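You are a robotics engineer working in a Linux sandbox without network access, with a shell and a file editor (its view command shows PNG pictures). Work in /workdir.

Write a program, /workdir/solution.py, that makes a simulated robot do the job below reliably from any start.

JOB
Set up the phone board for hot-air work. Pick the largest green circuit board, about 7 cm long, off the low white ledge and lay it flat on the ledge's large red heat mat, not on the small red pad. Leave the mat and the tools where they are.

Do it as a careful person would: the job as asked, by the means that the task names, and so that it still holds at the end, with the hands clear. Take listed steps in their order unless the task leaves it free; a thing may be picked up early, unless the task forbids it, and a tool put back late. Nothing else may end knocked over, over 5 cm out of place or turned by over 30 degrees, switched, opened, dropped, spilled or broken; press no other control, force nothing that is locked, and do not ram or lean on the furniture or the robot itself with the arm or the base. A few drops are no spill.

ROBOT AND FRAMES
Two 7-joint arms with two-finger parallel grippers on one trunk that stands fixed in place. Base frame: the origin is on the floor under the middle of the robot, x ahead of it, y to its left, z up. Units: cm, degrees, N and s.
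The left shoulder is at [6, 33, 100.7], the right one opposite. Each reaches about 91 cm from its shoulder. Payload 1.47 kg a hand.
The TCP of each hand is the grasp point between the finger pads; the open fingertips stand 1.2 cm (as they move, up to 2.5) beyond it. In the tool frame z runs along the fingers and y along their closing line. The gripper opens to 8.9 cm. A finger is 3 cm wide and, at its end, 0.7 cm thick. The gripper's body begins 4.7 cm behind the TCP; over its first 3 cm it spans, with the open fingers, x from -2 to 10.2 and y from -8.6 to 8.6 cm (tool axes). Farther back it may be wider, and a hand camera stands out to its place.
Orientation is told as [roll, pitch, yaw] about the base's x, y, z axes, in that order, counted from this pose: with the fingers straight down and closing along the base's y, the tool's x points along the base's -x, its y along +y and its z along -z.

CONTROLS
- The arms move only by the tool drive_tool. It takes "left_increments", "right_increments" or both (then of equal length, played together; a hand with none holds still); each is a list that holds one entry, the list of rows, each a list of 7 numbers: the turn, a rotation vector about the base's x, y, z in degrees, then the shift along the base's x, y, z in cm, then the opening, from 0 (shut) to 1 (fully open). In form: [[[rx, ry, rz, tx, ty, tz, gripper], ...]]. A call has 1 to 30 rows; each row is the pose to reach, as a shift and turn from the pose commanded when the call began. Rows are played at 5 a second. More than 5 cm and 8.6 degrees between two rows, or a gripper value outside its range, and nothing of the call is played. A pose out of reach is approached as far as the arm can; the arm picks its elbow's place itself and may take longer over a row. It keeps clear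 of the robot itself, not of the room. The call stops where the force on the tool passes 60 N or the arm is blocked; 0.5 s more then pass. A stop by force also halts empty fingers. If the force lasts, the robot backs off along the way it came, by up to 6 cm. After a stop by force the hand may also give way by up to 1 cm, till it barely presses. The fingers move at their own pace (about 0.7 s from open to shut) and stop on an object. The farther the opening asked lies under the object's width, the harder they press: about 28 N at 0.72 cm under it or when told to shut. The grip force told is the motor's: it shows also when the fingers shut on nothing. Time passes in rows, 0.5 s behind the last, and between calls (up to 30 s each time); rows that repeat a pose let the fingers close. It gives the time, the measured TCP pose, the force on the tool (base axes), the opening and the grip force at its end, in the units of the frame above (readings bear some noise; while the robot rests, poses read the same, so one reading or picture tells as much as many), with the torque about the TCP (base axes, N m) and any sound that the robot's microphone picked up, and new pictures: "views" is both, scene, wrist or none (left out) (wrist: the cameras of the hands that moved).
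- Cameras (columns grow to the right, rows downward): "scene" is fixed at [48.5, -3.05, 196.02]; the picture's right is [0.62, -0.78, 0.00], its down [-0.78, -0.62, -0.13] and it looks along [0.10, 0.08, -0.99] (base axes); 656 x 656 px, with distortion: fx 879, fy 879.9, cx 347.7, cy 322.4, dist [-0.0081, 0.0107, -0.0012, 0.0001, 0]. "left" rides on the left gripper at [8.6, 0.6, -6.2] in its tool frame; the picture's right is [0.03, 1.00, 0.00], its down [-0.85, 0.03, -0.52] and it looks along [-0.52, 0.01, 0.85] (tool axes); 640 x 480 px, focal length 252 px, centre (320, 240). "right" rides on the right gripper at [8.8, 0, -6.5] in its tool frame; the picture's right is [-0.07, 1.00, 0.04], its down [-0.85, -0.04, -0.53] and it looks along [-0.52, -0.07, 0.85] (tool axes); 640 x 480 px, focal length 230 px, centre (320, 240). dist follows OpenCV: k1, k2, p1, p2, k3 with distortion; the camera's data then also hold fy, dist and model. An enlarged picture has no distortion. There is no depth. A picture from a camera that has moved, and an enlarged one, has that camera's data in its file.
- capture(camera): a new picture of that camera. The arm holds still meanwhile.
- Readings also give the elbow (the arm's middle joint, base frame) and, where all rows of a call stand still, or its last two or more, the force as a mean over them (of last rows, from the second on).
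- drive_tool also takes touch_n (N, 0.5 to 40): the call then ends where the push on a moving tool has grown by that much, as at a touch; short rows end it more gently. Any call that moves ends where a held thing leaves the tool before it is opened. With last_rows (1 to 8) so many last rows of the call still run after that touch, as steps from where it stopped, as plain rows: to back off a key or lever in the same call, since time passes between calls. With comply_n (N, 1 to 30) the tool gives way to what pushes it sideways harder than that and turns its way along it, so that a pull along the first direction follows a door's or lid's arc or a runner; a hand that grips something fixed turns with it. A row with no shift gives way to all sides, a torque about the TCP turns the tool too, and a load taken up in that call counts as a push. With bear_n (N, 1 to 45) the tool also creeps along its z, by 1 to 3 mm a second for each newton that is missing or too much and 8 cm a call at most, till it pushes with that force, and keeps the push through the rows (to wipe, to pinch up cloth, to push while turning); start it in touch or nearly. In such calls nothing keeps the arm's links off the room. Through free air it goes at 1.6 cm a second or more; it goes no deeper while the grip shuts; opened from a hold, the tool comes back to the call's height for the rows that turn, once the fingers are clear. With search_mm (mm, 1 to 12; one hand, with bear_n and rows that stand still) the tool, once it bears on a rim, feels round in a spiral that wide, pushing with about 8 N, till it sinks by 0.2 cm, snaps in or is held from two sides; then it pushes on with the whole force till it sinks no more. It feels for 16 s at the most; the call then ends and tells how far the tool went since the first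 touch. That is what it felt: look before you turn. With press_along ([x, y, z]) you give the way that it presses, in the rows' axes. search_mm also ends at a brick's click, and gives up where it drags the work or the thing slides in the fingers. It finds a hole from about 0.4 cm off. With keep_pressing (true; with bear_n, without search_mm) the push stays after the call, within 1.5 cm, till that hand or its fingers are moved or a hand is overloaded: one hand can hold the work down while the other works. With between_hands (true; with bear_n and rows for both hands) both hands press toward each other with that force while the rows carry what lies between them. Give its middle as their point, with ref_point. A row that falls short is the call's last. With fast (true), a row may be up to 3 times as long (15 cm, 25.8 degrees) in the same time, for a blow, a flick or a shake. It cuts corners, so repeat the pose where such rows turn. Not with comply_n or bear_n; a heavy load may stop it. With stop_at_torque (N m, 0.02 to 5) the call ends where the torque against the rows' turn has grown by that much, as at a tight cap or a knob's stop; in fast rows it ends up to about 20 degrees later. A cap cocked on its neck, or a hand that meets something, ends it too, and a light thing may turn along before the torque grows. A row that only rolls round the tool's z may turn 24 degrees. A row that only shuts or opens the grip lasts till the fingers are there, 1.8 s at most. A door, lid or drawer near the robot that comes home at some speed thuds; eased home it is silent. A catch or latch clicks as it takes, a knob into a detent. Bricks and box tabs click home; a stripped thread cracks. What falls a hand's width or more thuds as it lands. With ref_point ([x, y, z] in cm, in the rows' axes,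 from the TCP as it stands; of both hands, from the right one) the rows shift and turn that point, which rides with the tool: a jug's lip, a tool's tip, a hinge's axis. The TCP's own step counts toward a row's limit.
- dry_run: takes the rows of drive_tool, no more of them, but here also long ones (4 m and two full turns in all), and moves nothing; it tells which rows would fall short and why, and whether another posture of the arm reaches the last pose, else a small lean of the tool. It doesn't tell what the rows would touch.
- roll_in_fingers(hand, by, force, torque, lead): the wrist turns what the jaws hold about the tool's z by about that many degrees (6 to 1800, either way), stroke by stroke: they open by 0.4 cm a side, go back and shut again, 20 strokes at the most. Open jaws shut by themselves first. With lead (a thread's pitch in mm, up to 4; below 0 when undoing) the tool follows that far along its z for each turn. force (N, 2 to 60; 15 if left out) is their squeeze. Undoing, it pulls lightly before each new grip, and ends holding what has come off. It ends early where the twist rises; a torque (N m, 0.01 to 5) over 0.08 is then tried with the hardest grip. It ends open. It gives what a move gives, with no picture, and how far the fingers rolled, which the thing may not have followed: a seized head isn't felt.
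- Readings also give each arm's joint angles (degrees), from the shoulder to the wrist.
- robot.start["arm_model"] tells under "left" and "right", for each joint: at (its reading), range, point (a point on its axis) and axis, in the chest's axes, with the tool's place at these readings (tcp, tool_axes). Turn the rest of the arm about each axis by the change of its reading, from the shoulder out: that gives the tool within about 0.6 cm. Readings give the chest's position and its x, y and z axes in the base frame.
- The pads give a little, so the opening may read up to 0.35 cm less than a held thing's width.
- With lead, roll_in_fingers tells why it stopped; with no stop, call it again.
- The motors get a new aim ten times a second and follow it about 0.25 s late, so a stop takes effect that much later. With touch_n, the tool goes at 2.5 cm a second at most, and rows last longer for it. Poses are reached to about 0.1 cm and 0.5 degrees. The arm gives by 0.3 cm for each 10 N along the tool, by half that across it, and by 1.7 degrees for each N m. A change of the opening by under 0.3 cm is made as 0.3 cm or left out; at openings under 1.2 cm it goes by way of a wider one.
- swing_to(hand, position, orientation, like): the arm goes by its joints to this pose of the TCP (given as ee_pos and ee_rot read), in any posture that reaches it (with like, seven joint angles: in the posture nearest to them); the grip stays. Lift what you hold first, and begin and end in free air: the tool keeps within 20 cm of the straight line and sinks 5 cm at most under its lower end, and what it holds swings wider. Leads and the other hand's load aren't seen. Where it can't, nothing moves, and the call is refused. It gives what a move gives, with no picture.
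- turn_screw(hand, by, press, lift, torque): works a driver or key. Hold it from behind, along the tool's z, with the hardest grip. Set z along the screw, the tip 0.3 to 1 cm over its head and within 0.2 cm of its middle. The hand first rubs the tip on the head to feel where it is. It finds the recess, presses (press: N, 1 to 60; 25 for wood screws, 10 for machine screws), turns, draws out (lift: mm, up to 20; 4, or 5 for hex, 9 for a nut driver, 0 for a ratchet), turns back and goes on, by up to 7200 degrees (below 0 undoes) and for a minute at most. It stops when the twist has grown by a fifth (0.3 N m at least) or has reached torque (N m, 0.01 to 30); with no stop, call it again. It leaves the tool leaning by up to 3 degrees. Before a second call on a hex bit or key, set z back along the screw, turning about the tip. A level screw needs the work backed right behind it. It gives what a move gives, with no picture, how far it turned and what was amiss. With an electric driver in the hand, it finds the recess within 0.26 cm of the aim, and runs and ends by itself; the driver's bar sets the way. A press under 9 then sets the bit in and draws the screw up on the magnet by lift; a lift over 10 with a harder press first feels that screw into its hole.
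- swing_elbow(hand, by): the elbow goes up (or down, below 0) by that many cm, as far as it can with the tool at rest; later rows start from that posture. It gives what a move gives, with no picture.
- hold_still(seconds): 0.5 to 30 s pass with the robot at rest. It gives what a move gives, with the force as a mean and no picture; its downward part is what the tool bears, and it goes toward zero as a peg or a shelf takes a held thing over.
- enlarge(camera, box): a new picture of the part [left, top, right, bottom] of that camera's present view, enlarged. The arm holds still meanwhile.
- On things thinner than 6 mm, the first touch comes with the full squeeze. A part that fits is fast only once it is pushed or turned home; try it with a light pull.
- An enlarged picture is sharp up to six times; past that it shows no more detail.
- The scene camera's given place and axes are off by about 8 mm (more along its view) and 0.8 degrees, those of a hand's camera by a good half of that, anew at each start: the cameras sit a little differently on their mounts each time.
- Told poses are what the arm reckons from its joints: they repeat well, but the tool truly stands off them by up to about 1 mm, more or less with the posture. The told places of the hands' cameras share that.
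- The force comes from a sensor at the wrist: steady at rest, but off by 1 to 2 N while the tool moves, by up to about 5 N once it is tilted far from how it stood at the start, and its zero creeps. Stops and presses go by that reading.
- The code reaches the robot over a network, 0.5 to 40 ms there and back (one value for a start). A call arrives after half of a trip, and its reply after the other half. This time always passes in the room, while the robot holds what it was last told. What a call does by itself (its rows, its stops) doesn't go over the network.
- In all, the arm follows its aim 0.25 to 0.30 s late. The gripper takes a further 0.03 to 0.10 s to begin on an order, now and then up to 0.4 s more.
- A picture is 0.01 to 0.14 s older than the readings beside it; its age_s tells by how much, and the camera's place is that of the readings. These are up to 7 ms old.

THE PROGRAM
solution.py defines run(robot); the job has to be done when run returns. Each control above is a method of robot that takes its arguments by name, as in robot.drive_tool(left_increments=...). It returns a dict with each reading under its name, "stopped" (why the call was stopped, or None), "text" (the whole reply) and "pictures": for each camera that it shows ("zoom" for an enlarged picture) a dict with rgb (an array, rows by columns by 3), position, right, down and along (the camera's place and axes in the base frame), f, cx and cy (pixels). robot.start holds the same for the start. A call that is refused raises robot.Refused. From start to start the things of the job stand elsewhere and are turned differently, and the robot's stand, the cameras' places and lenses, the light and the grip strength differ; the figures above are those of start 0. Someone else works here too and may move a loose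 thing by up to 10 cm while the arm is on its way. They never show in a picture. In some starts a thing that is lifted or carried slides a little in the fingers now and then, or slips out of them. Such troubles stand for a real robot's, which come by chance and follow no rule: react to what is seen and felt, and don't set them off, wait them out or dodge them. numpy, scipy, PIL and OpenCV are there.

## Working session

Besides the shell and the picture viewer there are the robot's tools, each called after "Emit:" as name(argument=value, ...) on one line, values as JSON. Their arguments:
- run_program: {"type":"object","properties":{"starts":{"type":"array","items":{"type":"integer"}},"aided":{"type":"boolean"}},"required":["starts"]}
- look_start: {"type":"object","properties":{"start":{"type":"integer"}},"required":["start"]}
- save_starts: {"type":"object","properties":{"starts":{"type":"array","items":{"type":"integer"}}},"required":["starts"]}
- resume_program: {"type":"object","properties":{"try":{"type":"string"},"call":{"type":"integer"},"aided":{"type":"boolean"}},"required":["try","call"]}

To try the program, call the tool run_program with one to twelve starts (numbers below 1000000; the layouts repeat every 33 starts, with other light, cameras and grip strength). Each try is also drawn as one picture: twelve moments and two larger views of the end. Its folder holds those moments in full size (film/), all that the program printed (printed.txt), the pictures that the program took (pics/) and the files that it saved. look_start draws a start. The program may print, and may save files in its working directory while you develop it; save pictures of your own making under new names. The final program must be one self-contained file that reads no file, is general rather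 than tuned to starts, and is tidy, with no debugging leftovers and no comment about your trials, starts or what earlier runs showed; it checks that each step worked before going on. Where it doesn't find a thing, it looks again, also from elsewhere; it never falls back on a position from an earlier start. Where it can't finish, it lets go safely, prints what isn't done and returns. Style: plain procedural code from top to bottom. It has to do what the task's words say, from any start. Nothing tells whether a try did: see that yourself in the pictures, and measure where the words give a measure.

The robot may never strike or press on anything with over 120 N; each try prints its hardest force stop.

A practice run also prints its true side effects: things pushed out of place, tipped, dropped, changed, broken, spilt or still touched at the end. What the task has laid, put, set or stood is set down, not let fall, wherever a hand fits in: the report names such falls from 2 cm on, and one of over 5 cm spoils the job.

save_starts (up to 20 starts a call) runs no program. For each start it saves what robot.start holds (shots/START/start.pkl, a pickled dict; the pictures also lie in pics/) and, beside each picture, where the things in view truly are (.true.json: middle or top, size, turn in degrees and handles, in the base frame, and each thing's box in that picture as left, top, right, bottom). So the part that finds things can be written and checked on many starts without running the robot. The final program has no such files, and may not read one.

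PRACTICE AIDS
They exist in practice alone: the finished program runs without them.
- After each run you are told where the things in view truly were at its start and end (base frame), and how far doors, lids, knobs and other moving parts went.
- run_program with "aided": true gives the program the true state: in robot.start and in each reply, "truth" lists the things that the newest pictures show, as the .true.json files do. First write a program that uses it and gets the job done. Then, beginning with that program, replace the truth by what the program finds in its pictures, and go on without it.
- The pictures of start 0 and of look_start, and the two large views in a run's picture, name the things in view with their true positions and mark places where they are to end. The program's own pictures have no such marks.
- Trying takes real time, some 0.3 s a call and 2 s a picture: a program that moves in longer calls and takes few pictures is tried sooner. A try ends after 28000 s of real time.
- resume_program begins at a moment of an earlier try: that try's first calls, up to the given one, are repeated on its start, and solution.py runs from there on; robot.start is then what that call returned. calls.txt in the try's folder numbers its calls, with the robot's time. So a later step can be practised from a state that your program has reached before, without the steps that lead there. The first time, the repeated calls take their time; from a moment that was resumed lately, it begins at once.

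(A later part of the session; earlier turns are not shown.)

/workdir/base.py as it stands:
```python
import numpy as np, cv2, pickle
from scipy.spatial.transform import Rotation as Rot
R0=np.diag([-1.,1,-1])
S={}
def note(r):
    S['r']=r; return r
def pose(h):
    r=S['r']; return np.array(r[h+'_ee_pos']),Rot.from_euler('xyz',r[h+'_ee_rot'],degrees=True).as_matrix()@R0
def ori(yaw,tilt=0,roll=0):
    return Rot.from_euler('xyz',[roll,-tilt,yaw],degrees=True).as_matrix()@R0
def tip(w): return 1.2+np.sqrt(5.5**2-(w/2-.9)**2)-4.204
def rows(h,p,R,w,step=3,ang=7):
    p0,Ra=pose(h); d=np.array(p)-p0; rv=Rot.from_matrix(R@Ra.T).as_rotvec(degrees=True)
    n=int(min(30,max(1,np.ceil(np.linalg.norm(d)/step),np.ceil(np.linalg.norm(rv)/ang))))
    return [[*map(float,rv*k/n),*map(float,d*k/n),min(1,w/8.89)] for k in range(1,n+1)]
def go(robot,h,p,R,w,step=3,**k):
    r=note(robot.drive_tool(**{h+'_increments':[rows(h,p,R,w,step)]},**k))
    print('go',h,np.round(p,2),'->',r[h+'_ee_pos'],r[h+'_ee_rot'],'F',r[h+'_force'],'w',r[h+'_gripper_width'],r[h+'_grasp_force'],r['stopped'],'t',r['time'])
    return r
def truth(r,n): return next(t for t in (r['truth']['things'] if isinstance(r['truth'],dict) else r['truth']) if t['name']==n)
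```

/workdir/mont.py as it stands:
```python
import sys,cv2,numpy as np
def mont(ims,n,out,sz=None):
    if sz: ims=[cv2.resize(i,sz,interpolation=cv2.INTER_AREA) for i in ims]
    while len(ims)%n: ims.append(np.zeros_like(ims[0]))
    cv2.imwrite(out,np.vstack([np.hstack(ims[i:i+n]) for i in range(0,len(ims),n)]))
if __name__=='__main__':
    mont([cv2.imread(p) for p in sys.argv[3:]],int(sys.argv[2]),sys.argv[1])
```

Emit:
run_program(starts=[0], aided=true)

```text
start 0: the program ran to its end; ended at 103 s after 54 calls; force stops 0; side effects: none; picture: runs/003_start0/film.png
truly, at the start (base frame, cm): donor board middle [70.2, -11.5, 72.3], turned 21.0 degrees; worn heat mat top [70.2, 24.8, 72.3], turned -84.0 degrees; precision screwdriver middle [70.1, 0.1, 73.0], turned -145.0 degrees; clear wrapper film middle [77.7, -3.7, 72.3], its own corners [[73.7, -1.3, 72.8], [75.8, -7.9, 72.1], [81.7, -6.0, 72.1], [79.6, 0.5, 72.9]], 100% lying open; warmer dial middle [86.7, -8.0, 82.7], turned to 0.0 degrees (shut 0.0, open 270.0); opened phone middle [82.2, -0.3, 78.0], turned -84.0 degrees; warmer power switch middle [86.8, -3.5, 82.8], turned to -0.0 degrees (shut 0.0, open 24.0); red laminating pad middle [77.5, 4.9, 72.4], turned -63.0 degrees; old toothbrush middle [73.5, 17.8, 73.0], turned -121.0 degrees; blue port board middle [82.1, 22.9, 77.9], turned -28.0 degrees; UV curing lamp middle [91.8, -30.7, 82.0], turned -84.0 degrees; SIM reader flex cable middle [83.1, 20.0, 78.0], turned 49.0 degrees; charger power switch middle [98.6, -15.9, 79.5], turned to -0.0 degrees (shut 0.0, open 24.0); screen warmer middle [98.0, -1.6, 82.9], turned -84.0 degrees
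truly, at the end (base frame, cm): donor board middle [71.4, -11.3, 72.3], turned 20.0 degrees; worn heat mat top [70.2, 24.8, 72.3], turned -84.0 degrees; clear wrapper film middle [77.7, -3.7, 72.3], its own corners [[73.7, -1.3, 72.8], [75.8, -7.9, 72.1], [81.7, -6.0, 72.1], [79.6, 0.5, 72.9]], 100% lying open; warmer dial middle [86.7, -8.0, 82.7], turned to 0.0 degrees (shut 0.0, open 270.0); precision screwdriver middle [70.1, 0.1, 73.0], turned -145.0 degrees; opened phone middle [82.2, -0.3, 78.0], turned -84.0 degrees; warmer power switch middle [86.8, -3.5, 82.8], turned to -0.0 degrees (shut 0.0, open 24.0); UV curing lamp middle [91.8, -30.7, 82.0], turned -84.0 degrees; red laminating pad middle [77.5, 4.9, 72.4], turned -63.0 degrees; charger power switch middle [98.6, -15.9, 79.5], turned to -0.0 degrees (shut 0.0, open 24.0); screen warmer middle [98.0, -1.6, 82.9], turned -84.0 degrees; cell charger middle [104.4, -16.9, 79.6], turned -84.0 degrees; scratched circuit board middle [93.3, -42.6, 77.7], turned -42.0 degrees; old toothbrush middle [73.5, 17.8, 73.0], turned -121.0 degrees; old phone cell middle [93.5, -48.5, 78.6], turned -4.0 degrees; UV lamp cord middle [109.4, -24.5, 78.8]
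truly, parts that move: warmer dial turns from 0 (shut) to 270 (open) degrees: 0 at the start, 0 to 0 on the way, 0 at the end; warmer power switch turns from 0 (shut) to 24 (open) degrees: -0 at the start, -0 to -0 on the way, -0 at the end; charger power switch turns from 0 (shut) to 24 (open) degrees: -0 at the start, -0 to -0 on the way, -0 at the end
 [ 72.55 -18.1   77.45] -> [72.57, -18.08, 77.48] [-0.1, -25.0, -9.8] F [0.1, 0.1, -0.2] w 6.04 0.1 None t 96.4
{'name': 'donor board', 'centre': [71.4, -11.3, 72.3], 'size': [6.8, 4.3, 0.4], 'yaw': 20.0, 'tilt': 0, 'foot_top_z': [72.1, 72.4]}
go right [ 72.55 -18.1   73.75] -> [72.57, -18.05, 74.64] [-0.1, -25.0, -9.9] F [-0.4, -0.1, 0.4] w 6.04 0.1 stopped in row 17 (right hand): the force on the tool changed by as much as was asked; the commanded pose now lies on the row's line, as far along as the tool got t 100.3
go right [ 72.57 -18.05  74.64] -> [72.57, -18.05, 74.63] [-0.1, -25.0, -9.9] F [-0.3, 0.1, -0.1] w 8.89 0.0 None t 101.5
go right [ 72.57 -18.05  80.63] -> [72.59, -18.11, 80.6] [0.2, -25.2, -10.1] F [-0.3, 0.3, -0.3] w 8.89 0.0 None t 102.6
{'name': 'donor board', 'centre': [71.4, -11.3, 72.3], 'size': [6.8, 4.3, 0.4], 'yaw': 20.0, 'tilt': 0, 'foot_top_z': [72.1, 72.4]}
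................................................................................................................................................................................................................................................................................................................................................................................................................................................................................................................................................................................................................................................................................................................................................................................................................................................................................................................................................................................................................................................................................................................................................................................................................................................................................................................................................................................................................................................................................................................................................................................................................................................................
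```

```bash
cd /workdir; cut -c1-150 $(ls -d runs/* | tail -1)/printed.txt | sed 's/go right \[[^]]*\] ->//; s/stopped in row.*/STOP/; s/.name.: .donor board.,//'
```

```text
===== 0 0
 [70.26, -11.57, 79.09] [-0.1, 0.2, 20.9] F [-0.1, 0.1, -0.1] w 6.69 0.1 None t 2.8
 [70.14, -11.38, 74.96] [0.1, -0.3, 20.9] F [0.1, 0.0, 0.2] w 6.69 0.1 None t 4.5
 [70.15, -11.47, 74.05] [0.0, -0.2, 20.9] F [-0.2, 0.2, 0.6] w 6.69 0.3 STOP
low 0.02982494218575482
grip [70.2, -11.41, 74.7] [0.1, 0.3, 3.4] 3.46 0.2 None
 [70.15, -11.45, 77.46] [0.0, 0.0, 21.0] F [0.0, 0.1, 0.0] w 3.38 0.1 None t 10.9
{ 'centre': [70.2, -11.7, 72.3], 'size': [6.8, 4.3, 0.4], 'yaw': 21.0, 'tilt': 0, 'foot_top_z': [72.1, 72.4]}
 [72.0, -24.02, 77.45] [0.3, 0.1, -9.9] F [0.0, 0.2, 0.1] w 3.38 0.0 None t 12.8
{ 'centre': [70.2, -11.7, 72.3], 'size': [6.8, 4.3, 0.4], 'yaw': 21.0, 'tilt': 0, 'foot_top_z': [72.1, 72.4]}
 [72.05, -23.97, 74.58] [0.2, 0.0, -9.9] F [-0.2, 0.0, 0.3] w 3.46 0.1 STOP
 [72.04, -23.99, 74.56] [-0.6, 0.0, -9.9] F [-0.1, 0.3, 0.1] w 6.73 0.1 None t 17.5
 [72.04, -24.06, 80.49] [0.2, 0.0, -9.9] F [-0.1, 0.2, -0.3] w 6.73 0.1 None t 18.4
{ 'centre': [70.2, -11.7, 72.3], 'size': [6.8, 4.3, 0.4], 'yaw': 21.0, 'tilt': 0, 'foot_top_z': [72.1, 72.4]}
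===== 15 0
 [71.09, -11.27, 79.48] [-0.1, -14.8, 20.9] F [0.1, -0.3, -0.1] w 6.73 0.1 None t 20.0
 [71.15, -11.36, 75.3] [0.2, -15.3, 20.8] F [-0.2, 0.1, -0.1] w 6.73 0.0 None t 20.9
 [71.06, -11.38, 74.35] [0.0, -15.1, 20.9] F [0.1, 0.2, 0.4] w 6.73 0.4 STOP
low 0.0070247530073288544
grip [70.99, -11.4, 74.92] [0.1, 0.3, 2.6] 3.27 0.7 STOP
 [70.99, -11.38, 77.96] [0.0, -15.1, 20.9] F [-0.2, 0.2, -0.3] w 3.27 0.1 None t 26.7
{ 'centre': [70.3, -11.8, 72.3], 'size': [6.8, 4.3, 0.4], 'yaw': 21.0, 'tilt': 0, 'foot_top_z': [72.1, 72.4]}
 [72.83, -18.05, 77.75] [0.0, -14.7, -9.9] F [0.0, 0.4, -0.2] w 3.27 0.1 None t 28.3
{ 'centre': [70.3, -11.8, 72.3], 'size': [6.8, 4.3, 0.4], 'yaw': 21.0, 'tilt': 0, 'foot_top_z': [72.1, 72.4]}
 [72.86, -18.17, 74.87] [0.2, -15.0, -9.9] F [-0.3, 0.1, 0.2] w 3.27 0.4 STOP
 [72.84, -18.25, 74.83] [-0.2, -15.4, -10.3] F [-0.2, 0.1, -0.1] w 6.69 0.0 None t 32.9
 [72.82, -18.24, 80.92] [0.2, -14.9, -9.8] F [-0.1, -0.2, -0.2] w 6.69 0.1 None t 33.9
{ 'centre': [70.3, -11.8, 72.3], 'size': [6.8, 4.3, 0.4], 'yaw': 21.0, 'tilt': 0, 'foot_top_z': [72.1, 72.4]}
===== 30 0
 [70.55, -11.72, 79.39] [-0.1, -29.8, 20.9] F [-0.1, -0.1, -0.3] w 6.69 0.0 None t 35.4
 [70.72, -11.64, 75.55] [0.0, -30.1, 20.9] F [-0.1, 0.2, -0.3] w 6.69 0.1 None t 36.3
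 [70.58, -11.64, 74.5] [0.0, -30.0, 20.8] F [-0.1, 0.2, 0.0] w 6.69 0.0 STOP
low -0.012920379780396729
grip [70.4, -11.74, 75.03] [-0.1, -0.1, 0.3] 3.5 0.0 STOP
 [70.41, -11.69, 78.04] [-0.1, -30.3, 21.0] F [-0.2, -0.1, -0.5] w 3.5 0.1 None t 42.6
{ 'centre': [70.3, -11.8, 72.3], 'size': [6.8, 4.3, 0.4], 'yaw': 21.0, 'tilt': 0, 'foot_top_z': [72.1, 72.4]}
 [72.13, -24.04, 77.97] [0.3, -29.7, -10.1] F [-0.2, 0.2, -0.1] w 3.5 0.1 None t 44.5
{ 'centre': [70.3, -11.8, 72.3], 'size': [6.8, 4.3, 0.4], 'yaw': 21.0, 'tilt': 0, 'foot_top_z': [72.1, 72.4]}
 [72.13, -24.02, 74.96] [-0.2, -30.0, -9.9] F [-0.3, 0.0, 0.1] w 3.5 0.0 STOP
 [72.13, -24.02, 74.96] [-0.2, -30.0, -9.9] F [-0.3, 0.1, -0.2] w 6.69 0.1 None t 49.7
 [72.12, -24.0, 80.94] [0.3, -30.0, -10.0] F [-0.2, 0.1, -0.2] w 6.69 0.1 None t 50.8
{ 'centre': [70.3, -11.8, 72.3], 'size': [6.8, 4.3, 0.4], 'yaw': 21.0, 'tilt': 0, 'foot_top_z': [72.1, 72.4]}
===== 40 0
 [70.28, -11.9, 79.58] [0.0, -40.2, 20.9] F [0.0, -0.1, -0.1] w 6.69 0.1 None t 52.4
 [70.16, -11.84, 75.5] [-0.1, -39.8, 21.0] F [-0.2, 0.0, -0.5] w 6.69 0.1 None t 53.4
 [70.22, -11.76, 74.55] [-0.1, -39.8, 20.9] F [-0.2, 0.1, 0.0] w 6.69 0.0 STOP
low 0.014879152615918656
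grip [69.98, -11.82, 75.0] [-0.1, -0.1, 2.5] 3.38 0.0 STOP
 [69.97, -11.81, 78.0] [0.0, -39.9, 20.8] F [-0.2, 0.0, -0.5] w 3.38 0.1 None t 59.3
{ 'centre': [70.3, -11.8, 72.3], 'size': [6.8, 4.3, 0.4], 'yaw': 20.0, 'tilt': 0, 'foot_top_z': [72.1, 72.4]}
 [71.73, -17.8, 77.81] [0.0, -40.1, -29.8] F [-0.1, 0.3, -0.2] w 3.38 0.0 None t 61.4
{ 'centre': [70.3, -11.8, 72.3], 'size': [6.8, 4.3, 0.4], 'yaw': 20.0, 'tilt': 0, 'foot_top_z': [72.1, 72.4]}
 [71.64, -17.81, 74.94] [0.0, -40.2, -30.1] F [-0.3, 0.2, 0.3] w 3.38 0.1 STOP
 [71.64, -17.81, 74.94] [0.0, -40.2, -30.1] F [-0.3, 0.3, -0.1] w 6.69 0.1 None t 66.7
 [71.61, -17.85, 80.89] [0.2, -39.6, -30.3] F [-0.4, 0.2, 0.0] w 6.69 0.0 None t 67.8
{ 'centre': [70.3, -11.8, 72.3], 'size': [6.8, 4.3, 0.4], 'yaw': 20.0, 'tilt': 0, 'foot_top_z': [72.1, 72.4]}
===== 0 1
 [70.45, -11.77, 78.42] [0.0, -0.2, -69.7] F [0.2, 0.4, 0.1] w 8.89 0.1 None t 69.9
 [70.18, -11.91, 74.18] [-0.1, 0.2, -70.1] F [0.1, 0.1, 0.2] w 8.89 0.1 None t 71.0
 [70.32, -11.74, 73.29] [0.0, 0.2, -70.1] F [-0.1, 0.4, 0.3] w 8.89 0.4 STOP
low -0.011112959243774867
grip [70.42, -11.75, 74.38] [-0.2, 0.4, 1.2] 5.93 0.7 STOP
 [70.45, -11.75, 77.32] [0.1, -0.2, -69.9] F [0.0, 0.2, 0.0] w 5.93 0.0 None t 76.5
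{ 'centre': [71.3, -11.5, 72.3], 'size': [6.8, 4.3, 0.4], 'yaw': 21.0, 'tilt': 0, 'foot_top_z': [72.1, 72.4]}
 [72.01, -23.99, 76.98] [-0.4, 0.0, -10.0] F [-0.1, 0.5, 0.1] w 5.93 0.0 None t 78.8
{ 'centre': [71.3, -11.5, 72.3], 'size': [6.8, 4.3, 0.4], 'yaw': 21.0, 'tilt': 0, 'foot_top_z': [72.1, 72.4]}
 [71.95, -23.99, 74.22] [0.0, 0.3, -10.2] F [0.2, 0.2, 0.7] w 5.93 0.2 STOP
 [71.94, -24.01, 74.22] [0.4, 0.0, -9.7] F [-0.2, 0.3, 0.1] w 8.89 0.1 None t 83.3
 [72.0, -24.03, 80.17] [-0.2, -0.3, -10.2] F [0.1, 0.2, 0.1] w 8.89 0.1 None t 84.4
{ 'centre': [71.3, -11.5, 72.3], 'size': [6.8, 4.3, 0.4], 'yaw': 21.0, 'tilt': 0, 'foot_top_z': [72.1, 72.4]}
===== 25 1
 [71.58, -12.29, 78.87] [-0.1, -24.9, -69.2] F [-0.4, 0.3, -0.1] w 8.89 0.2 None t 87.0
 [71.63, -12.33, 74.84] [0.0, -24.9, -69.1] F [-0.1, 0.3, 0.3] w 8.89 0.0 None t 87.9
 [71.66, -12.26, 73.84] [-0.1, -24.8, -68.5] F [-0.3, 0.2, 0.7] w 8.89 0.1 STOP
low 0.01749457931568088
grip [71.53, -11.95, 74.68] [-0.2, 0.2, 1.2] 6.04 0.3 STOP
 [71.51, -11.97, 77.64] [0.0, -24.9, -69.1] F [-0.3, 0.2, -0.3] w 6.04 0.1 None t 93.9
{ 'centre': [71.4, -11.3, 72.3], 'size': [6.8, 4.3, 0.4], 'yaw': 20.0, 'tilt': 0, 'foot_top_z': [72.1, 72.4]}
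 [72.57, -18.08, 77.48] [-0.1, -25.0, -9.8] F [0.1, 0.1, -0.2] w 6.04 0.1 None t 96.4
{ 'centre': [71.4, -11.3, 72.3], 'size': [6.8, 4.3, 0.4], 'yaw': 20.0, 'tilt': 0, 'foot_top_z': [72.1, 72.4]}
 [72.57, -18.05, 74.64] [-0.1, -25.0, -9.9] F [-0.4, -0.1, 0.4] w 6.04 0.1 STOP
 [72.57, -18.05, 74.63] [-0.1, -25.0, -9.9] F [-0.3, 0.1, -0.1] w 8.89 0.0 None t 101.5
 [72.59, -18.11, 80.6] [0.2, -25.2, -10.1] F [-0.3, 0.3, -0.3] w 8.89 0.0 None t 102.6
{ 'centre': [71.4, -11.3, 72.3], 'size': [6.8, 4.3, 0.4], 'yaw': 20.0, 'tilt': 0, 'foot_top_z': [72.1, 72.4]}
......................................................................................................................................................
```

```bash
cd /workdir; grep '^grip' runs/003_start0/printed.txt | cut -c50-300 | head -3; cat base.py > solution.py; cat >> solution.py <<'E'
def run(robot):
    note(robot.start); h='right'
    b=truth(robot.start,'donor board'); z=b['foot_top_z'][0]
    for i,(tilt,lng,mode) in enumerate(((0,0,'bear'),(0,0,'plain'),(15,0,'bear'),(30,0,'bear'),(30,0,'plain'),(0,1,'bear'),(25,1,'bear'))):
        c=np.array(b['centre']); c[2]=z
        yaw=b['yaw']-90*lng
        yaw=(yaw+140)%180-140
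        W=6.8 if lng else 4.3; w=min(8.89,W+(2 if mode=='bear' else 1.2))
        def tcp(c,R,w,up): return c+[0,0,up]-R@[1.5 if tilt else 0,0,tip(w)]
        R=ori(yaw,tilt)
        print('#=====',tilt,lng,mode)
        go(robot,h,tcp(c,R,w,5),R,w)
        go(robot,h,tcp(c,R,w,1),R,w)
        go(robot,h,tcp(c,R,w,-.7),R,w,step=.2,touch_n=3)
        p,_=pose(h); print('#low',p,(p+R@[1.5 if tilt else 0,0,tip(w)])[2]-z)
        rr=[[0,0,0,0,0,0,(W-.9)/8.89]]*6
        r=note(robot.drive_tool(right_increments=[rr],**({'bear_n':4,'press_along':[0,0,-1]} if mode=='bear' else {}))); print('#grip',r['right_ee_pos'],r['right_force'],r['right_gripper_width'],r['right_grasp_force'],r['stopped'])
        g=W-.9
        r=go(robot,h,pose(h)[0]+[0,0,3],R,g,step=.7,views='wrist'); print('#',r['right_gripper_width'],r['stopped'],truth(r,'donor board'))
        c2=np.array([72.,-24+6*(i%2),z]); R2=ori(-10,tilt)
        r=go(robot,h,tcp(c2,R2,W,3),R2,g,step=2,views='wrist'); print('#',r['right_gripper_width'],r['stopped'],truth(r,'donor board'))
        go(robot,h,tcp(c2,R2,W,-.7),R2,g,step=.2,touch_n=3)
        go(robot,h,pose(h)[0],R2,w)
        r=go(robot,h,pose(h)[0]+[0,0,6],R2,w,views='wrist'); b=truth(r,'donor board'); print('#',b)
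    print('\n'*3000)
E
```

```text
2 None
.7 stopped in row 6 (right hand): the held thing left the tool; the commanded pose is now the measured one
0.0 stopped in row 7 (right hand): the held thing left the tool; the commanded pose is now the measured one
```

Emit:
run_program(starts=[0], aided=true)

```text
start 0: the program ran to its end; ended at 120 s after 63 calls; force stops 0; side effects: none; picture: runs/004_start0/film.png
truly, at the start (base frame, cm): donor board middle [70.2, -11.5, 72.3], turned 21.0 degrees; worn heat mat top [70.2, 24.8, 72.3], turned -84.0 degrees; precision screwdriver middle [70.1, 0.1, 73.0], turned -145.0 degrees; clear wrapper film middle [77.7, -3.7, 72.3], its own corners [[73.7, -1.3, 72.8], [75.8, -7.9, 72.1], [81.7, -6.0, 72.1], [79.6, 0.5, 72.9]], 100% lying open; warmer dial middle [86.7, -8.0, 82.7], turned to 0.0 degrees (shut 0.0, open 270.0); opened phone middle [82.2, -0.3, 78.0], turned -84.0 degrees; warmer power switch middle [86.8, -3.5, 82.8], turned to -0.0 degrees (shut 0.0, open 24.0); red laminating pad middle [77.5, 4.9, 72.4], turned -63.0 degrees; old toothbrush middle [73.5, 17.8, 73.0], turned -121.0 degrees; blue port board middle [82.1, 22.9, 77.9], turned -28.0 degrees; UV curing lamp middle [91.8, -30.7, 82.0], turned -84.0 degrees; SIM reader flex cable middle [83.1, 20.0, 78.0], turned 49.0 degrees; charger power switch middle [98.6, -15.9, 79.5], turned to -0.0 degrees (shut 0.0, open 24.0); screen warmer middle [98.0, -1.6, 82.9], turned -84.0 degrees
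truly, at the end (base frame, cm): donor board middle [72.5, -18.1, 72.3], turned -11.0 degrees; worn heat mat top [70.2, 24.8, 72.3], turned -84.0 degrees; warmer dial middle [86.7, -8.0, 82.7], turned to 0.0 degrees (shut 0.0, open 270.0); UV curing lamp middle [91.8, -30.7, 82.0], turned -84.0 degrees; clear wrapper film middle [77.7, -3.7, 72.3], its own corners [[73.7, -1.3, 72.8], [75.8, -7.9, 72.1], [81.7, -6.0, 72.1], [79.6, 0.5, 72.9]], 100% lying open; precision screwdriver middle [70.1, 0.1, 73.0], turned -145.0 degrees; warmer power switch middle [86.8, -3.5, 82.8], turned to -0.0 degrees (shut 0.0, open 24.0); opened phone middle [82.2, -0.3, 78.0], turned -84.0 degrees; charger power switch middle [98.6, -15.9, 79.5], turned to -0.0 degrees (shut 0.0, open 24.0); red laminating pad middle [77.5, 4.9, 72.4], turned -63.0 degrees; cell charger middle [104.4, -16.9, 79.6], turned -84.0 degrees; phone back cover middle [94.7, -48.6, 79.0], turned -94.0 degrees; keypad phone middle [94.7, -48.6, 78.2], turned -94.0 degrees; screen warmer middle [98.0, -1.6, 82.9], turned -84.0 degrees; UV lamp cord middle [109.4, -24.5, 78.8]; old toothbrush middle [73.5, 17.8, 73.0], turned -121.0 degrees
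truly, parts that move: warmer dial turns from 0 (shut) to 270 (open) degrees: 0 at the start, 0 to 0 on the way, 0 at the end; warmer power switch turns from 0 (shut) to 24 (open) degrees: -0 at the start, -0 to -0 on the way, -0 at the end; charger power switch turns from 0 (shut) to 24 (open) degrees: -0 at the start, -0 to -0 on the way, -0 at the end
```

```bash
cd /workdir; grep '^#' $(ls -d runs/* | tail -1)/printed.txt | sed 's/.name.: .donor board.,//; s/.size.: [^]]*],//'
```

```text
#===== 0 0 bear
#low [ 70.22 -11.57  74.13] 0.01528502502881679
#grip [70.27, -11.51, 74.64] [-0.1, -0.4, 4.4] 3.38 0.8 None
# 3.38 None { 'centre': [70.2, -11.7, 72.3],  'yaw': 21.0, 'tilt': 0, 'foot_top_z': [72.1, 72.4]}
# 3.38 None { 'centre': [70.2, -11.7, 72.3],  'yaw': 21.0, 'tilt': 0, 'foot_top_z': [72.1, 72.4]}
# { 'centre': [70.2, -11.7, 72.3],  'yaw': 21.0, 'tilt': 0, 'foot_top_z': [72.1, 72.4]}
#===== 0 0 plain
#low [ 70.21 -11.69  74.3 ] 0.02447299456794383
#grip [70.33, -11.68, 74.68] [0.2, 0.0, 4.9] 3.38 0.1 None
# 3.38 None { 'centre': [70.2, -11.9, 72.3],  'yaw': 21.0, 'tilt': 0, 'foot_top_z': [72.1, 72.4]}
# 3.38 None { 'centre': [70.2, -11.9, 72.3],  'yaw': 21.0, 'tilt': 0, 'foot_top_z': [72.1, 72.4]}
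# { 'centre': [70.2, -11.9, 72.3],  'yaw': 21.0, 'tilt': 0, 'foot_top_z': [72.1, 72.4]}
#===== 15 0 bear
#low [ 71.07 -11.62  74.42] -0.014293794589775644
#grip [71.05, -11.53, 74.93] [-0.1, -0.1, 1.1] 3.46 0.0 stopped in row 6 (right hand): the held thing left the tool; the commanded pose is now the measured one
# 3.46 None { 'centre': [70.2, -12.0, 72.3],  'yaw': 20.0, 'tilt': 0, 'foot_top_z': [72.1, 72.4]}
# 3.46 None { 'centre': [70.2, -12.0, 72.3],  'yaw': 20.0, 'tilt': 0, 'foot_top_z': [72.1, 72.4]}
# { 'centre': [70.2, -12.0, 72.3],  'yaw': 20.0, 'tilt': 0, 'foot_top_z': [72.1, 72.4]}
#===== 30 0 bear
#low [ 70.49 -11.91  74.59] -0.00479434970996806
#grip [70.58, -11.85, 75.08] [-0.4, 0.2, 0.6] 3.19 5.8 stopped in row 6 (right hand): the held thing left the tool; the commanded pose is now the measured one
# 3.19 None { 'centre': [70.3, -12.0, 75.3],  'yaw': 20.0, 'tilt': 0, 'foot_top_z': [75.1, 75.4]}
# 3.19 None { 'centre': [71.7, -18.0, 75.0],  'yaw': -10.0, 'tilt': 0, 'foot_top_z': [74.8, 75.3]}
# { 'centre': [71.8, -18.0, 72.3],  'yaw': -10.0, 'tilt': 0, 'foot_top_z': [72.1, 72.4]}
#===== 30 0 plain
#low [ 72.03 -17.98  74.72] -0.014061653323238943
#grip [72.05, -17.91, 75.05] [-0.3, 0.0, 0.9] 3.46 0.1 stopped in row 3 (right hand): the held thing left the tool; the commanded pose is now the measured one
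# 3.46 None { 'centre': [71.9, -18.1, 72.3],  'yaw': -10.0, 'tilt': 0, 'foot_top_z': [72.1, 72.4]}
# 3.46 None { 'centre': [71.9, -18.1, 72.3],  'yaw': -10.0, 'tilt': 0, 'foot_top_z': [72.1, 72.4]}
# { 'centre': [71.9, -18.1, 72.3],  'yaw': -10.0, 'tilt': 0, 'foot_top_z': [72.1, 72.4]}
#===== 0 1 bear
#low [ 71.92 -18.11  73.36] 0.021359312880719017
#grip [72.09, -18.07, 74.31] [0.1, 0.6, 4.3] 6.04 1.1 None
# 6.0 None { 'centre': [72.5, -18.2, 72.3],  'yaw': -10.0, 'tilt': 0, 'foot_top_z': [72.1, 72.4]}
# 6.0 None { 'centre': [72.5, -18.2, 72.3],  'yaw': -10.0, 'tilt': 0, 'foot_top_z': [72.1, 72.4]}
# { 'centre': [72.5, -18.2, 72.3],  'yaw': -10.0, 'tilt': 0, 'foot_top_z': [72.1, 72.4]}
#===== 25 1 bear
#low [ 72.26 -18.99  73.83] -0.02651709268768343
#grip [72.4, -18.94, 74.76] [-0.5, 0.3, 1.4] 5.59 0.1 stopped in row 2 (right hand): the held thing left the tool; the commanded pose is now the measured one
# 5.89 None { 'centre': [72.5, -18.3, 72.3],  'yaw': -11.0, 'tilt': 0, 'foot_top_z': [72.1, 72.4]}
# 5.89 None { 'centre': [72.5, -18.3, 72.3],  'yaw': -11.0, 'tilt': 0, 'foot_top_z': [72.1, 72.4]}
# { 'centre': [72.5, -18.1, 72.3],  'yaw': -11.0, 'tilt': 0, 'foot_top_z': [72.1, 72.4]}
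```

```bash
cd /workdir; cat base.py > solution.py; cat >> solution.py <<'E'
def run(robot):
    note(robot.start); h='right'
    b=truth(robot.start,'donor board'); z=b['foot_top_z'][0]
    def show(t,r):
        try: b=truth(r,'donor board'); b=(b['centre'],b['yaw'],b['tilt'])
        except StopIteration: b=None
        print('#  ',t,r['right_ee_pos'],r['right_force'],r['right_gripper_width'],r['right_grasp_force'],(r['stopped'] or '')[11:50],b)
    for i,(tilt,lng,bear,g) in enumerate(((0,0,4,0),(0,0,2,0),(0,0,8,0),(0,0,15,0),(0,0,25,0),(0,0,10,4.0),(15,0,4,0),(30,0,4,0),(30,0,15,0),(0,1,4,0),(0,1,15,0),(25,1,4,0))):
        c=np.array(b['centre']); c[2]=z
        yaw=b['yaw']-90*lng
        yaw=(yaw+140)%180-140
        W=6.8 if lng else 4.3; w=min(8.89,W+1.5)
        def tcp(c,R,w,up): return c+[0,0,up]-R@[1.5 if tilt else 0,0,tip(w)]
        R=ori(yaw,tilt)
        print('#=====',tilt,lng,bear,g)
        go(robot,h,tcp(c,R,w,5),R,w)
        go(robot,h,tcp(c,R,w,1),R,w)
        go(robot,h,tcp(c,R,w,-.7),R,w,step=.2,touch_n=3)
        rr=[[0,0,0,0,0,0,w/8.89]]*4+[[0,0,0,0,0,0,g/8.89]]*6
        r=note(robot.drive_tool(right_increments=[rr],bear_n=bear,press_along=[0,0,-1])); show('grip',r)
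        r=go(robot,h,pose(h)[0]+[0,0,2],R,g,step=.7,views='wrist'); show('lift',r)
        robot.enlarge(camera='right',box=[240,220,440,370])
        c2=np.array([72.,-24+6*(i%2),z]); R2=ori(-10-90*lng,tilt)
        r=go(robot,h,tcp(c2,R2,W,2),R2,g,step=2,views='wrist'); show('carry',r)
        go(robot,h,tcp(c2,R2,W,-.7),R2,g,step=.2,touch_n=3)
        go(robot,h,pose(h)[0],R2,w)
        r=go(robot,h,pose(h)[0]+[0,0,6],R2,w,views='wrist'); b=truth(r,'donor board')
    print('\n'*3000)
E
```

```text
(no output)
```

Emit:
run_program(starts=[0], aided=true)

```text
start 0: the program ran to its end; ended at 184 s after 120 calls; force stops 1, the hardest at 60 N; side effects: none; picture: runs/005_start0/film.png
truly, at the start (base frame, cm): donor board middle [70.2, -11.5, 72.3], turned 21.0 degrees; worn heat mat top [70.2, 24.8, 72.3], turned -84.0 degrees; precision screwdriver middle [70.1, 0.1, 73.0], turned -145.0 degrees; clear wrapper film middle [77.7, -3.7, 72.3], its own corners [[73.7, -1.3, 72.8], [75.8, -7.9, 72.1], [81.7, -6.0, 72.1], [79.6, 0.5, 72.9]], 100% lying open; warmer dial middle [86.7, -8.0, 82.7], turned to 0.0 degrees (shut 0.0, open 270.0); opened phone middle [82.2, -0.3, 78.0], turned -84.0 degrees; warmer power switch middle [86.8, -3.5, 82.8], turned to -0.0 degrees (shut 0.0, open 24.0); red laminating pad middle [77.5, 4.9, 72.4], turned -63.0 degrees; old toothbrush middle [73.5, 17.8, 73.0], turned -121.0 degrees; blue port board middle [82.1, 22.9, 77.9], turned -28.0 degrees; UV curing lamp middle [91.8, -30.7, 82.0], turned -84.0 degrees; SIM reader flex cable middle [83.1, 20.0, 78.0], turned 49.0 degrees; charger power switch middle [98.6, -15.9, 79.5], turned to -0.0 degrees (shut 0.0, open 24.0); screen warmer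 middle [98.0, -1.6, 82.9], turned -84.0 degrees
truly, at the end (base frame, cm): donor board middle [79.3, -25.3, 72.3], turned -16.0 degrees; worn heat mat top [70.2, 24.8, 72.3], turned -84.0 degrees; clear wrapper film middle [77.7, -3.7, 72.3], its own corners [[73.7, -1.3, 72.8], [75.8, -7.9, 72.1], [81.7, -6.0, 72.1], [79.6, 0.5, 72.9]], 100% lying open; warmer dial middle [86.7, -8.0, 82.7], turned to 0.0 degrees (shut 0.0, open 270.0); precision screwdriver middle [70.1, 0.1, 73.0], turned -145.0 degrees; opened phone middle [82.2, -0.3, 78.0], turned -84.0 degrees; warmer power switch middle [86.8, -3.5, 82.8], turned to -0.0 degrees (shut 0.0, open 24.0); UV curing lamp middle [91.8, -30.7, 82.0], turned -84.0 degrees; red laminating pad middle [77.5, 4.9, 72.4], turned -63.0 degrees; charger power switch middle [98.6, -15.9, 79.5], turned to -0.0 degrees (shut 0.0, open 24.0); screen warmer middle [98.0, -1.6, 82.9], turned -84.0 degrees; scratched circuit board middle [93.3, -42.6, 77.7], turned -42.0 degrees; cell charger middle [104.4, -16.9, 79.6], turned -84.0 degrees; old toothbrush middle [73.5, 17.8, 73.0], turned -121.0 degrees; old phone cell middle [93.5, -48.5, 78.6], turned -4.0 degrees; phone back cover middle [94.7, -48.6, 79.0], turned -94.0 degrees
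truly, parts that move: warmer dial turns from 0 (shut) to 270 (open) degrees: 0 at the start, 0 to 0 on the way, 0 at the end; warmer power switch turns from 0 (shut) to 24 (open) degrees: -0 at the start, -0 to -0 on the way, -0 at the end; charger power switch turns from 0 (shut) to 24 (open) degrees: -0 at the start, -0 to -0 on the way, -0 at the end
```

```bash
cd /workdir; grep '^#' $(ls -d runs/* | tail -1)/printed.txt
```

```text
#===== 0 0 4 0
#   grip [70.24, -11.43, 74.73] [0.2, 0.3, 4.4] 0.0 22.0  ([70.7, -12.3, 72.3], 21.0, 0)
#   lift [70.21, -11.5, 76.16] [-0.1, 0.1, 0.0] 0.0 19.7 row 3 (right hand): the held thing left ([70.6, -12.3, 72.3], 21.0, 0)
#   carry [72.0, -23.99, 76.49] [0.1, 0.1, 0.0] 0.0 20.1  ([70.6, -12.3, 72.3], 21.0, 0)
#===== 0 0 2 0
#   grip [70.61, -12.31, 74.75] [0.2, 0.4, 2.5] 0.0 21.5  ([70.5, -11.9, 72.3], 21.0, 0)
#   lift [70.6, -12.29, 76.4] [-0.3, 0.2, 0.0] 0.0 19.4 row 3 (right hand): the held thing left ([70.5, -11.9, 72.3], 21.0, 0)
#   carry [71.97, -17.97, 76.44] [-0.1, 0.4, -0.3] 0.0 19.5  ([70.5, -11.9, 72.3], 21.0, 0)
#===== 0 0 8 0
#   grip [70.66, -11.78, 74.71] [-0.3, 0.5, 7.7] 0.0 21.6  ([71.0, -12.8, 72.3], 24.0, 0)
#   lift [70.47, -11.86, 76.02] [0.0, 0.2, -0.1] 0.0 21.2 row 3 (right hand): the held thing left ([70.8, -12.9, 72.3], 24.0, 0)
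#   carry [72.01, -23.99, 76.37] [-0.1, 0.2, -0.2] 0.0 20.7  ([70.8, -12.9, 72.3], 24.0, 0)
#===== 0 0 15 0
#   grip [71.15, -12.73, 74.7] [-0.3, 0.4, 14.4] 0.0 22.4  ([71.5, -13.8, 72.3], 26.0, 0)
#   lift [70.73, -12.94, 75.4] [0.1, 0.1, -0.1] 0.0 22.8 row 3 (right hand): the held thing left ([71.0, -14.0, 72.3], 26.0, 0)
#   carry [71.96, -17.94, 76.41] [0.0, 0.3, -0.4] 0.0 22.8  ([71.0, -14.0, 72.3], 26.0, 0)
#===== 0 0 25 0
#   grip [71.73, -12.01, 74.78] [-0.4, 1.2, 24.4] 1.98 22.7  ([71.8, -12.6, 72.3], 26.0, 1)
#   lift [71.15, -12.3, 74.75] [0.3, 0.5, 2.7] 0.0 21.6 row 3 (right hand): the held thing left ([71.1, -12.9, 72.3], 26.0, 0)
#   carry [71.38, -16.23, 75.32] [-0.3, 0.2, 0.2] 0.0 22.7 row 3 (right hand): the held thing left ([71.0, -13.3, 72.3], 24.0, 0)
#===== 0 0 10 4.0
#   grip [71.21, -13.12, 74.55] [-0.1, 0.5, 2.3] 3.95 0.3 row 9 (right hand): the held thing left ([71.2, -13.6, 72.3], 24.0, 0)
#   lift [71.25, -13.21, 76.45] [0.0, 0.2, -0.1] 3.95 0.1  ([71.2, -13.6, 72.3], 24.0, 0)
#   carry [72.01, -17.96, 76.43] [-0.2, 0.8, -0.2] 3.95 0.0  ([71.2, -13.6, 72.3], 24.0, 0)
#===== 15 0 4 0
#   grip [72.12, -13.23, 74.93] [-0.6, 0.1, 3.7] 3.15 27.0  ([71.3, -13.7, 72.3], 24.0, 0)
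#   lift [72.03, -13.24, 76.65] [-0.3, 0.2, -0.6] 3.15 27.0  ([71.2, -13.7, 74.0], 23.0, 1)
#   carry [72.63, -21.56, 76.79] [-0.2, 0.2, 0.1] 0.0 21.8 row 5 (right hand): the held thing left ([71.6, -18.3, 72.3], 8.0, 0)
#===== 30 0 4 0
#   grip [71.96, -17.45, 75.08] [-0.4, 0.4, 4.0] 3.15 27.7  ([71.6, -17.6, 72.3], 9.0, 0)
#   lift [71.78, -17.54, 76.76] [-0.3, 0.0, -0.5] 3.15 27.9  ([71.4, -17.7, 74.0], 9.0, 1)
#   carry [72.18, -18.07, 76.93] [-0.3, -0.4, -0.7] 3.15 27.8  ([71.8, -18.1, 74.1], -10.0, 0)
#===== 30 0 15 0
#   grip [72.45, -17.9, 75.04] [-1.1, -0.4, 15.1] 3.19 27.0  ([72.1, -17.9, 72.3], -10.0, 0)
#   lift [72.02, -18.15, 75.64] [-0.3, 0.2, -0.4] 3.19 27.0  ([71.6, -18.1, 72.9], -10.0, 1)
#   carry [72.1, -24.15, 76.96] [-0.2, 0.0, -0.3] 0.0 19.6 row 4 (right hand): the held thing left ([71.8, -23.4, 72.3], -11.0, 0)
#===== 0 1 4 0
#   grip [72.12, -24.46, 74.87] [1.1, 0.2, 3.2] 0.0 12.0 row 5 (right hand): the held thing left ([75.2, -24.7, 72.3], -7.0, 0)
#   lift [72.13, -24.51, 74.84] [-0.1, 0.3, 0.5] 0.0 22.4 row 1 (right hand): the force on the to ([75.2, -24.6, 72.3], -5.0, 0)
#   carry [72.01, -17.98, 75.99] [-0.2, -0.1, -0.1] 0.0 22.8  ([75.2, -24.3, 72.3], -5.0, 0)
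#===== 0 1 15 0
#   grip [75.89, -24.21, 74.86] [-0.3, 0.4, 13.9] 0.0 20.8  ([78.9, -24.9, 72.3], -15.0, 0)
#   lift [75.21, -24.36, 75.17] [-0.2, 0.2, 0.1] 0.0 21.5 row 3 (right hand): the held thing left ([78.1, -25.0, 72.3], -15.0, 0)
#   carry [72.05, -24.01, 75.96] [-0.1, 0.2, 0.0] 0.0 22.1  ([78.1, -25.0, 72.3], -15.0, 0)
#===== 25 1 4 0
#   grip [75.72, -25.19, 77.06] [-0.4, 0.4, 0.1] 0.0 22.9  ([79.3, -25.3, 72.3], -16.0, 0)
#   lift [75.67, -25.17, 77.14] [-0.2, 0.3, 0.1] 0.0 22.7  ([79.3, -25.3, 72.3], -16.0, 0)
#   carry [71.94, -18.69, 76.48] [-0.3, 0.1, -0.2] 0.0 23.3  ([79.3, -25.3, 72.3], -16.0, 0)
```

```bash
cd /workdir; cat base.py > solution.py; cat >> solution.py <<'E'
def run(robot):
    note(robot.start); h='right'
    b=truth(robot.start,'donor board'); z=b['foot_top_z'][0]
    def show(t,r):
        try: b=truth(r,'donor board'); b=(b['centre'],b['yaw'],b['tilt'])
        except StopIteration: b=None
        print('#  ',t,r['right_ee_pos'][2],r['right_force'][1:],r['right_gripper_width'],r['right_grasp_force'],(r['stopped'] or '')[34:50],b if t in('lift','carry') else '')
    for i,tilt in enumerate((0,20)):
        c=np.array(b['centre']); c[2]=z
        yaw=b['yaw']; w=5.2
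        def tcp(c,R,w,up): return c+[0,0,up]-R@[1.5 if tilt else 0,0,tip(w)]
        R=ori(yaw,tilt)
        print('#=====',tilt)
        go(robot,h,tcp(c,R,w,5),R,w)
        go(robot,h,tcp(c,R,w,1),R,w)
        go(robot,h,tcp(c,R,w,-.7),R,w,step=.2,touch_n=3)
        def close(ws,**k): return note(robot.drive_tool(right_increments=[[[0,0,0,0,0,0,x/8.89] for x in ws]],**k))
        for g in (4.4,4.35,4.3,4.25,4.2,4.15,4.1,4.05,3.4,3.3,3.25,3.2,3.15,3.1,3.0):
            r=close([g+.7]*3+[g+.35]*3+[g]*4,bear_n=3,press_along=[0,0,-1]); show(g,r)
            if g in (4.3,3.3): robot.enlarge(camera='right',box=[250,240,430,375])
            if r['right_grasp_force']>1.5:
                p=pose(h)[0]
                r=go(robot,h,p+[0,0,1],R,g,step=.3,views='wrist'); show('lift',r)
                go(robot,h,p-[0,0,.5],R,g,step=.2,touch_n=3)
        go(robot,h,pose(h)[0],R,w)
        r=go(robot,h,pose(h)[0]+[0,0,6],R,w,views='wrist'); b=truth(r,'donor board')
    print('\n'*3000)
E
```

```text
(no output)
```

Emit:
run_program(starts=[0], aided=true)

```text
start 0: the program ran to its end; ended at 131 s after 62 calls; force stops 0; side effects: none; picture: runs/006_start0/film.png
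truly, at the start (base frame, cm): donor board middle [70.2, -11.5, 72.3], turned 21.0 degrees; worn heat mat top [70.2, 24.8, 72.3], turned -84.0 degrees; precision screwdriver middle [70.1, 0.1, 73.0], turned -145.0 degrees; clear wrapper film middle [77.7, -3.7, 72.3], its own corners [[73.7, -1.3, 72.8], [75.8, -7.9, 72.1], [81.7, -6.0, 72.1], [79.6, 0.5, 72.9]], 100% lying open; warmer dial middle [86.7, -8.0, 82.7], turned to 0.0 degrees (shut 0.0, open 270.0); opened phone middle [82.2, -0.3, 78.0], turned -84.0 degrees; warmer power switch middle [86.8, -3.5, 82.8], turned to -0.0 degrees (shut 0.0, open 24.0); red laminating pad middle [77.5, 4.9, 72.4], turned -63.0 degrees; old toothbrush middle [73.5, 17.8, 73.0], turned -121.0 degrees; blue port board middle [82.1, 22.9, 77.9], turned -28.0 degrees; UV curing lamp middle [91.8, -30.7, 82.0], turned -84.0 degrees; SIM reader flex cable middle [83.1, 20.0, 78.0], turned 49.0 degrees; charger power switch middle [98.6, -15.9, 79.5], turned to -0.0 degrees (shut 0.0, open 24.0); screen warmer middle [98.0, -1.6, 82.9], turned -84.0 degrees
truly, at the end (base frame, cm): donor board middle [70.9, -11.3, 72.3], turned 23.0 degrees; worn heat mat top [70.2, 24.8, 72.3], turned -84.0 degrees; clear wrapper film middle [77.7, -3.7, 72.3], its own corners [[73.7, -1.3, 72.8], [75.8, -7.9, 72.1], [81.7, -6.0, 72.1], [79.6, 0.5, 72.9]], 100% lying open; precision screwdriver middle [70.1, 0.1, 73.0], turned -145.0 degrees; warmer dial middle [86.7, -8.0, 82.7], turned to 0.0 degrees (shut 0.0, open 270.0); opened phone middle [82.2, -0.3, 78.0], turned -84.0 degrees; warmer power switch middle [86.8, -3.5, 82.8], turned to -0.0 degrees (shut 0.0, open 24.0); red laminating pad middle [77.5, 4.9, 72.4], turned -63.0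 degrees; charger power switch middle [98.6, -15.9, 79.5], turned to -0.0 degrees (shut 0.0, open 24.0); screen warmer middle [98.0, -1.6, 82.9], turned -84.0 degrees; UV curing lamp middle [91.8, -30.7, 82.0], turned -84.0 degrees; old toothbrush middle [73.5, 17.8, 73.0], turned -121.0 degrees; cell charger middle [104.4, -16.9, 79.6], turned -84.0 degrees; SIM reader flex cable middle [83.1, 20.0, 78.0], turned 49.0 degrees; display label card middle [89.8, 18.2, 77.9], turned -16.0 degrees; blue port board middle [82.1, 22.9, 77.9], turned -28.0 degrees
truly, parts that move: warmer dial turns from 0 (shut) to 270 (open) degrees: 0 at the start, 0 to 0 on the way, 0 at the end; warmer power switch turns from 0 (shut) to 24 (open) degrees: -0 at the start, -0 to -0 on the way, -0 at the end; charger power switch turns from 0 (shut) to 24 (open) degrees: -0 at the start, -0 to -0 on the way, -0 at the end
```

```bash
cd /workdir; d=$(ls -d runs/* | tail -1); grep '^#' $d/printed.txt; python3 mont.py m1.png 2 $d/pics/*zoom.png
```

```text
#===== 0
#   4.4 74.45 [0.1, 2.9] 4.45 0.1  
#   4.35 74.48 [0.2, 2.6] 4.37 0.3  
#   4.3 74.49 [-0.1, 2.7] 4.33 0.6  
#   4.25 74.48 [-0.3, 2.7] 4.26 0.7  
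#   4.2 74.49 [0.1, 2.8] 4.22 0.6  
#   4.15 74.49 [-0.2, 3.2] 4.14 0.4  
#   4.1 74.5 [0.1, 3.1] 4.1 0.1  
#   4.05 74.5 [0.1, 3.2] 4.07 0.7  
#   3.4 74.66 [0.1, 3.7] 3.38 0.7  
#   3.3 74.66 [0.0, 2.9] 3.34 0.1  
#   3.25 74.65 [0.0, 2.8] 3.27 0.2  
#   3.2 74.68 [0.0, 2.6] 3.19 0.7  
#   3.15 74.7 [-0.1, 2.9] 3.15 0.8  
#   3.1 74.7 [0.2, 3.8] 3.12 1.8  
#   lift 75.52 [0.2, -0.1] 3.08 0.0  ([70.2, -11.6, 72.3], 21.0, 0)
#   3.0 74.79 [0.3, 0.3] 3.0 0.0 e held thing lef 
#===== 20
#   4.4 74.81 [1.1, 2.9] 4.41 0.0  
#   4.35 74.81 [0.4, 1.6] 4.37 0.4 e held thing lef 
#   4.3 74.82 [0.2, 3.3] 4.29 0.1  
#   4.25 74.83 [0.6, 3.3] 4.22 0.1  
#   4.2 74.86 [-0.3, 2.7] 4.1 4.9  
#   lift 75.72 [0.0, -0.2] 4.1 5.2  ([70.6, -12.3, 73.1], 23.0, 0)
#   4.15 74.85 [0.5, 3.3] 4.14 0.0  
#   4.1 74.87 [-0.2, 2.5] 4.07 6.4  
#   lift 75.75 [0.2, -0.4] 4.03 0.0  ([70.7, -12.5, 72.3], 23.0, 0)
#   4.05 74.91 [0.1, 3.3] 4.03 0.2  
#   3.4 74.97 [0.2, 1.5] 3.5 0.5  held thing left 
#   3.3 75.0 [0.4, 2.7] 3.19 2.9  
#   lift 75.82 [0.1, -0.5] 3.19 2.8  ([70.7, -12.3, 73.1], 23.0, 0)
#   3.25 75.01 [0.5, 2.6] 3.15 6.8  
#   lift 75.8 [0.1, -0.7] 3.15 6.7  ([70.8, -12.3, 73.0], 23.0, 0)
#   3.2 75.03 [0.6, 3.2] 3.15 6.1  
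#   lift 75.81 [0.1, -0.3] 3.15 5.6  ([70.8, -12.3, 73.1], 22.0, 1)
#   3.15 75.01 [0.3, 2.2] 3.19 2.2 e held thing lef 
#   lift 75.92 [0.2, -0.5] 3.19 1.8  ([71.0, -12.3, 73.2], 22.0, 0)
#   3.1 75.0 [0.0, 3.2] 3.19 2.2  
#   lift 75.78 [0.1, -0.2] 3.19 2.2  ([71.1, -12.1, 73.0], 23.0, 0)
#   3.0 75.03 [0.2, 1.3] 3.19 2.7 e held thing lef 
#   lift 75.93 [0.1, -0.4] 3.04 24.5  ([71.1, -12.0, 73.2], 23.0, 0)
```

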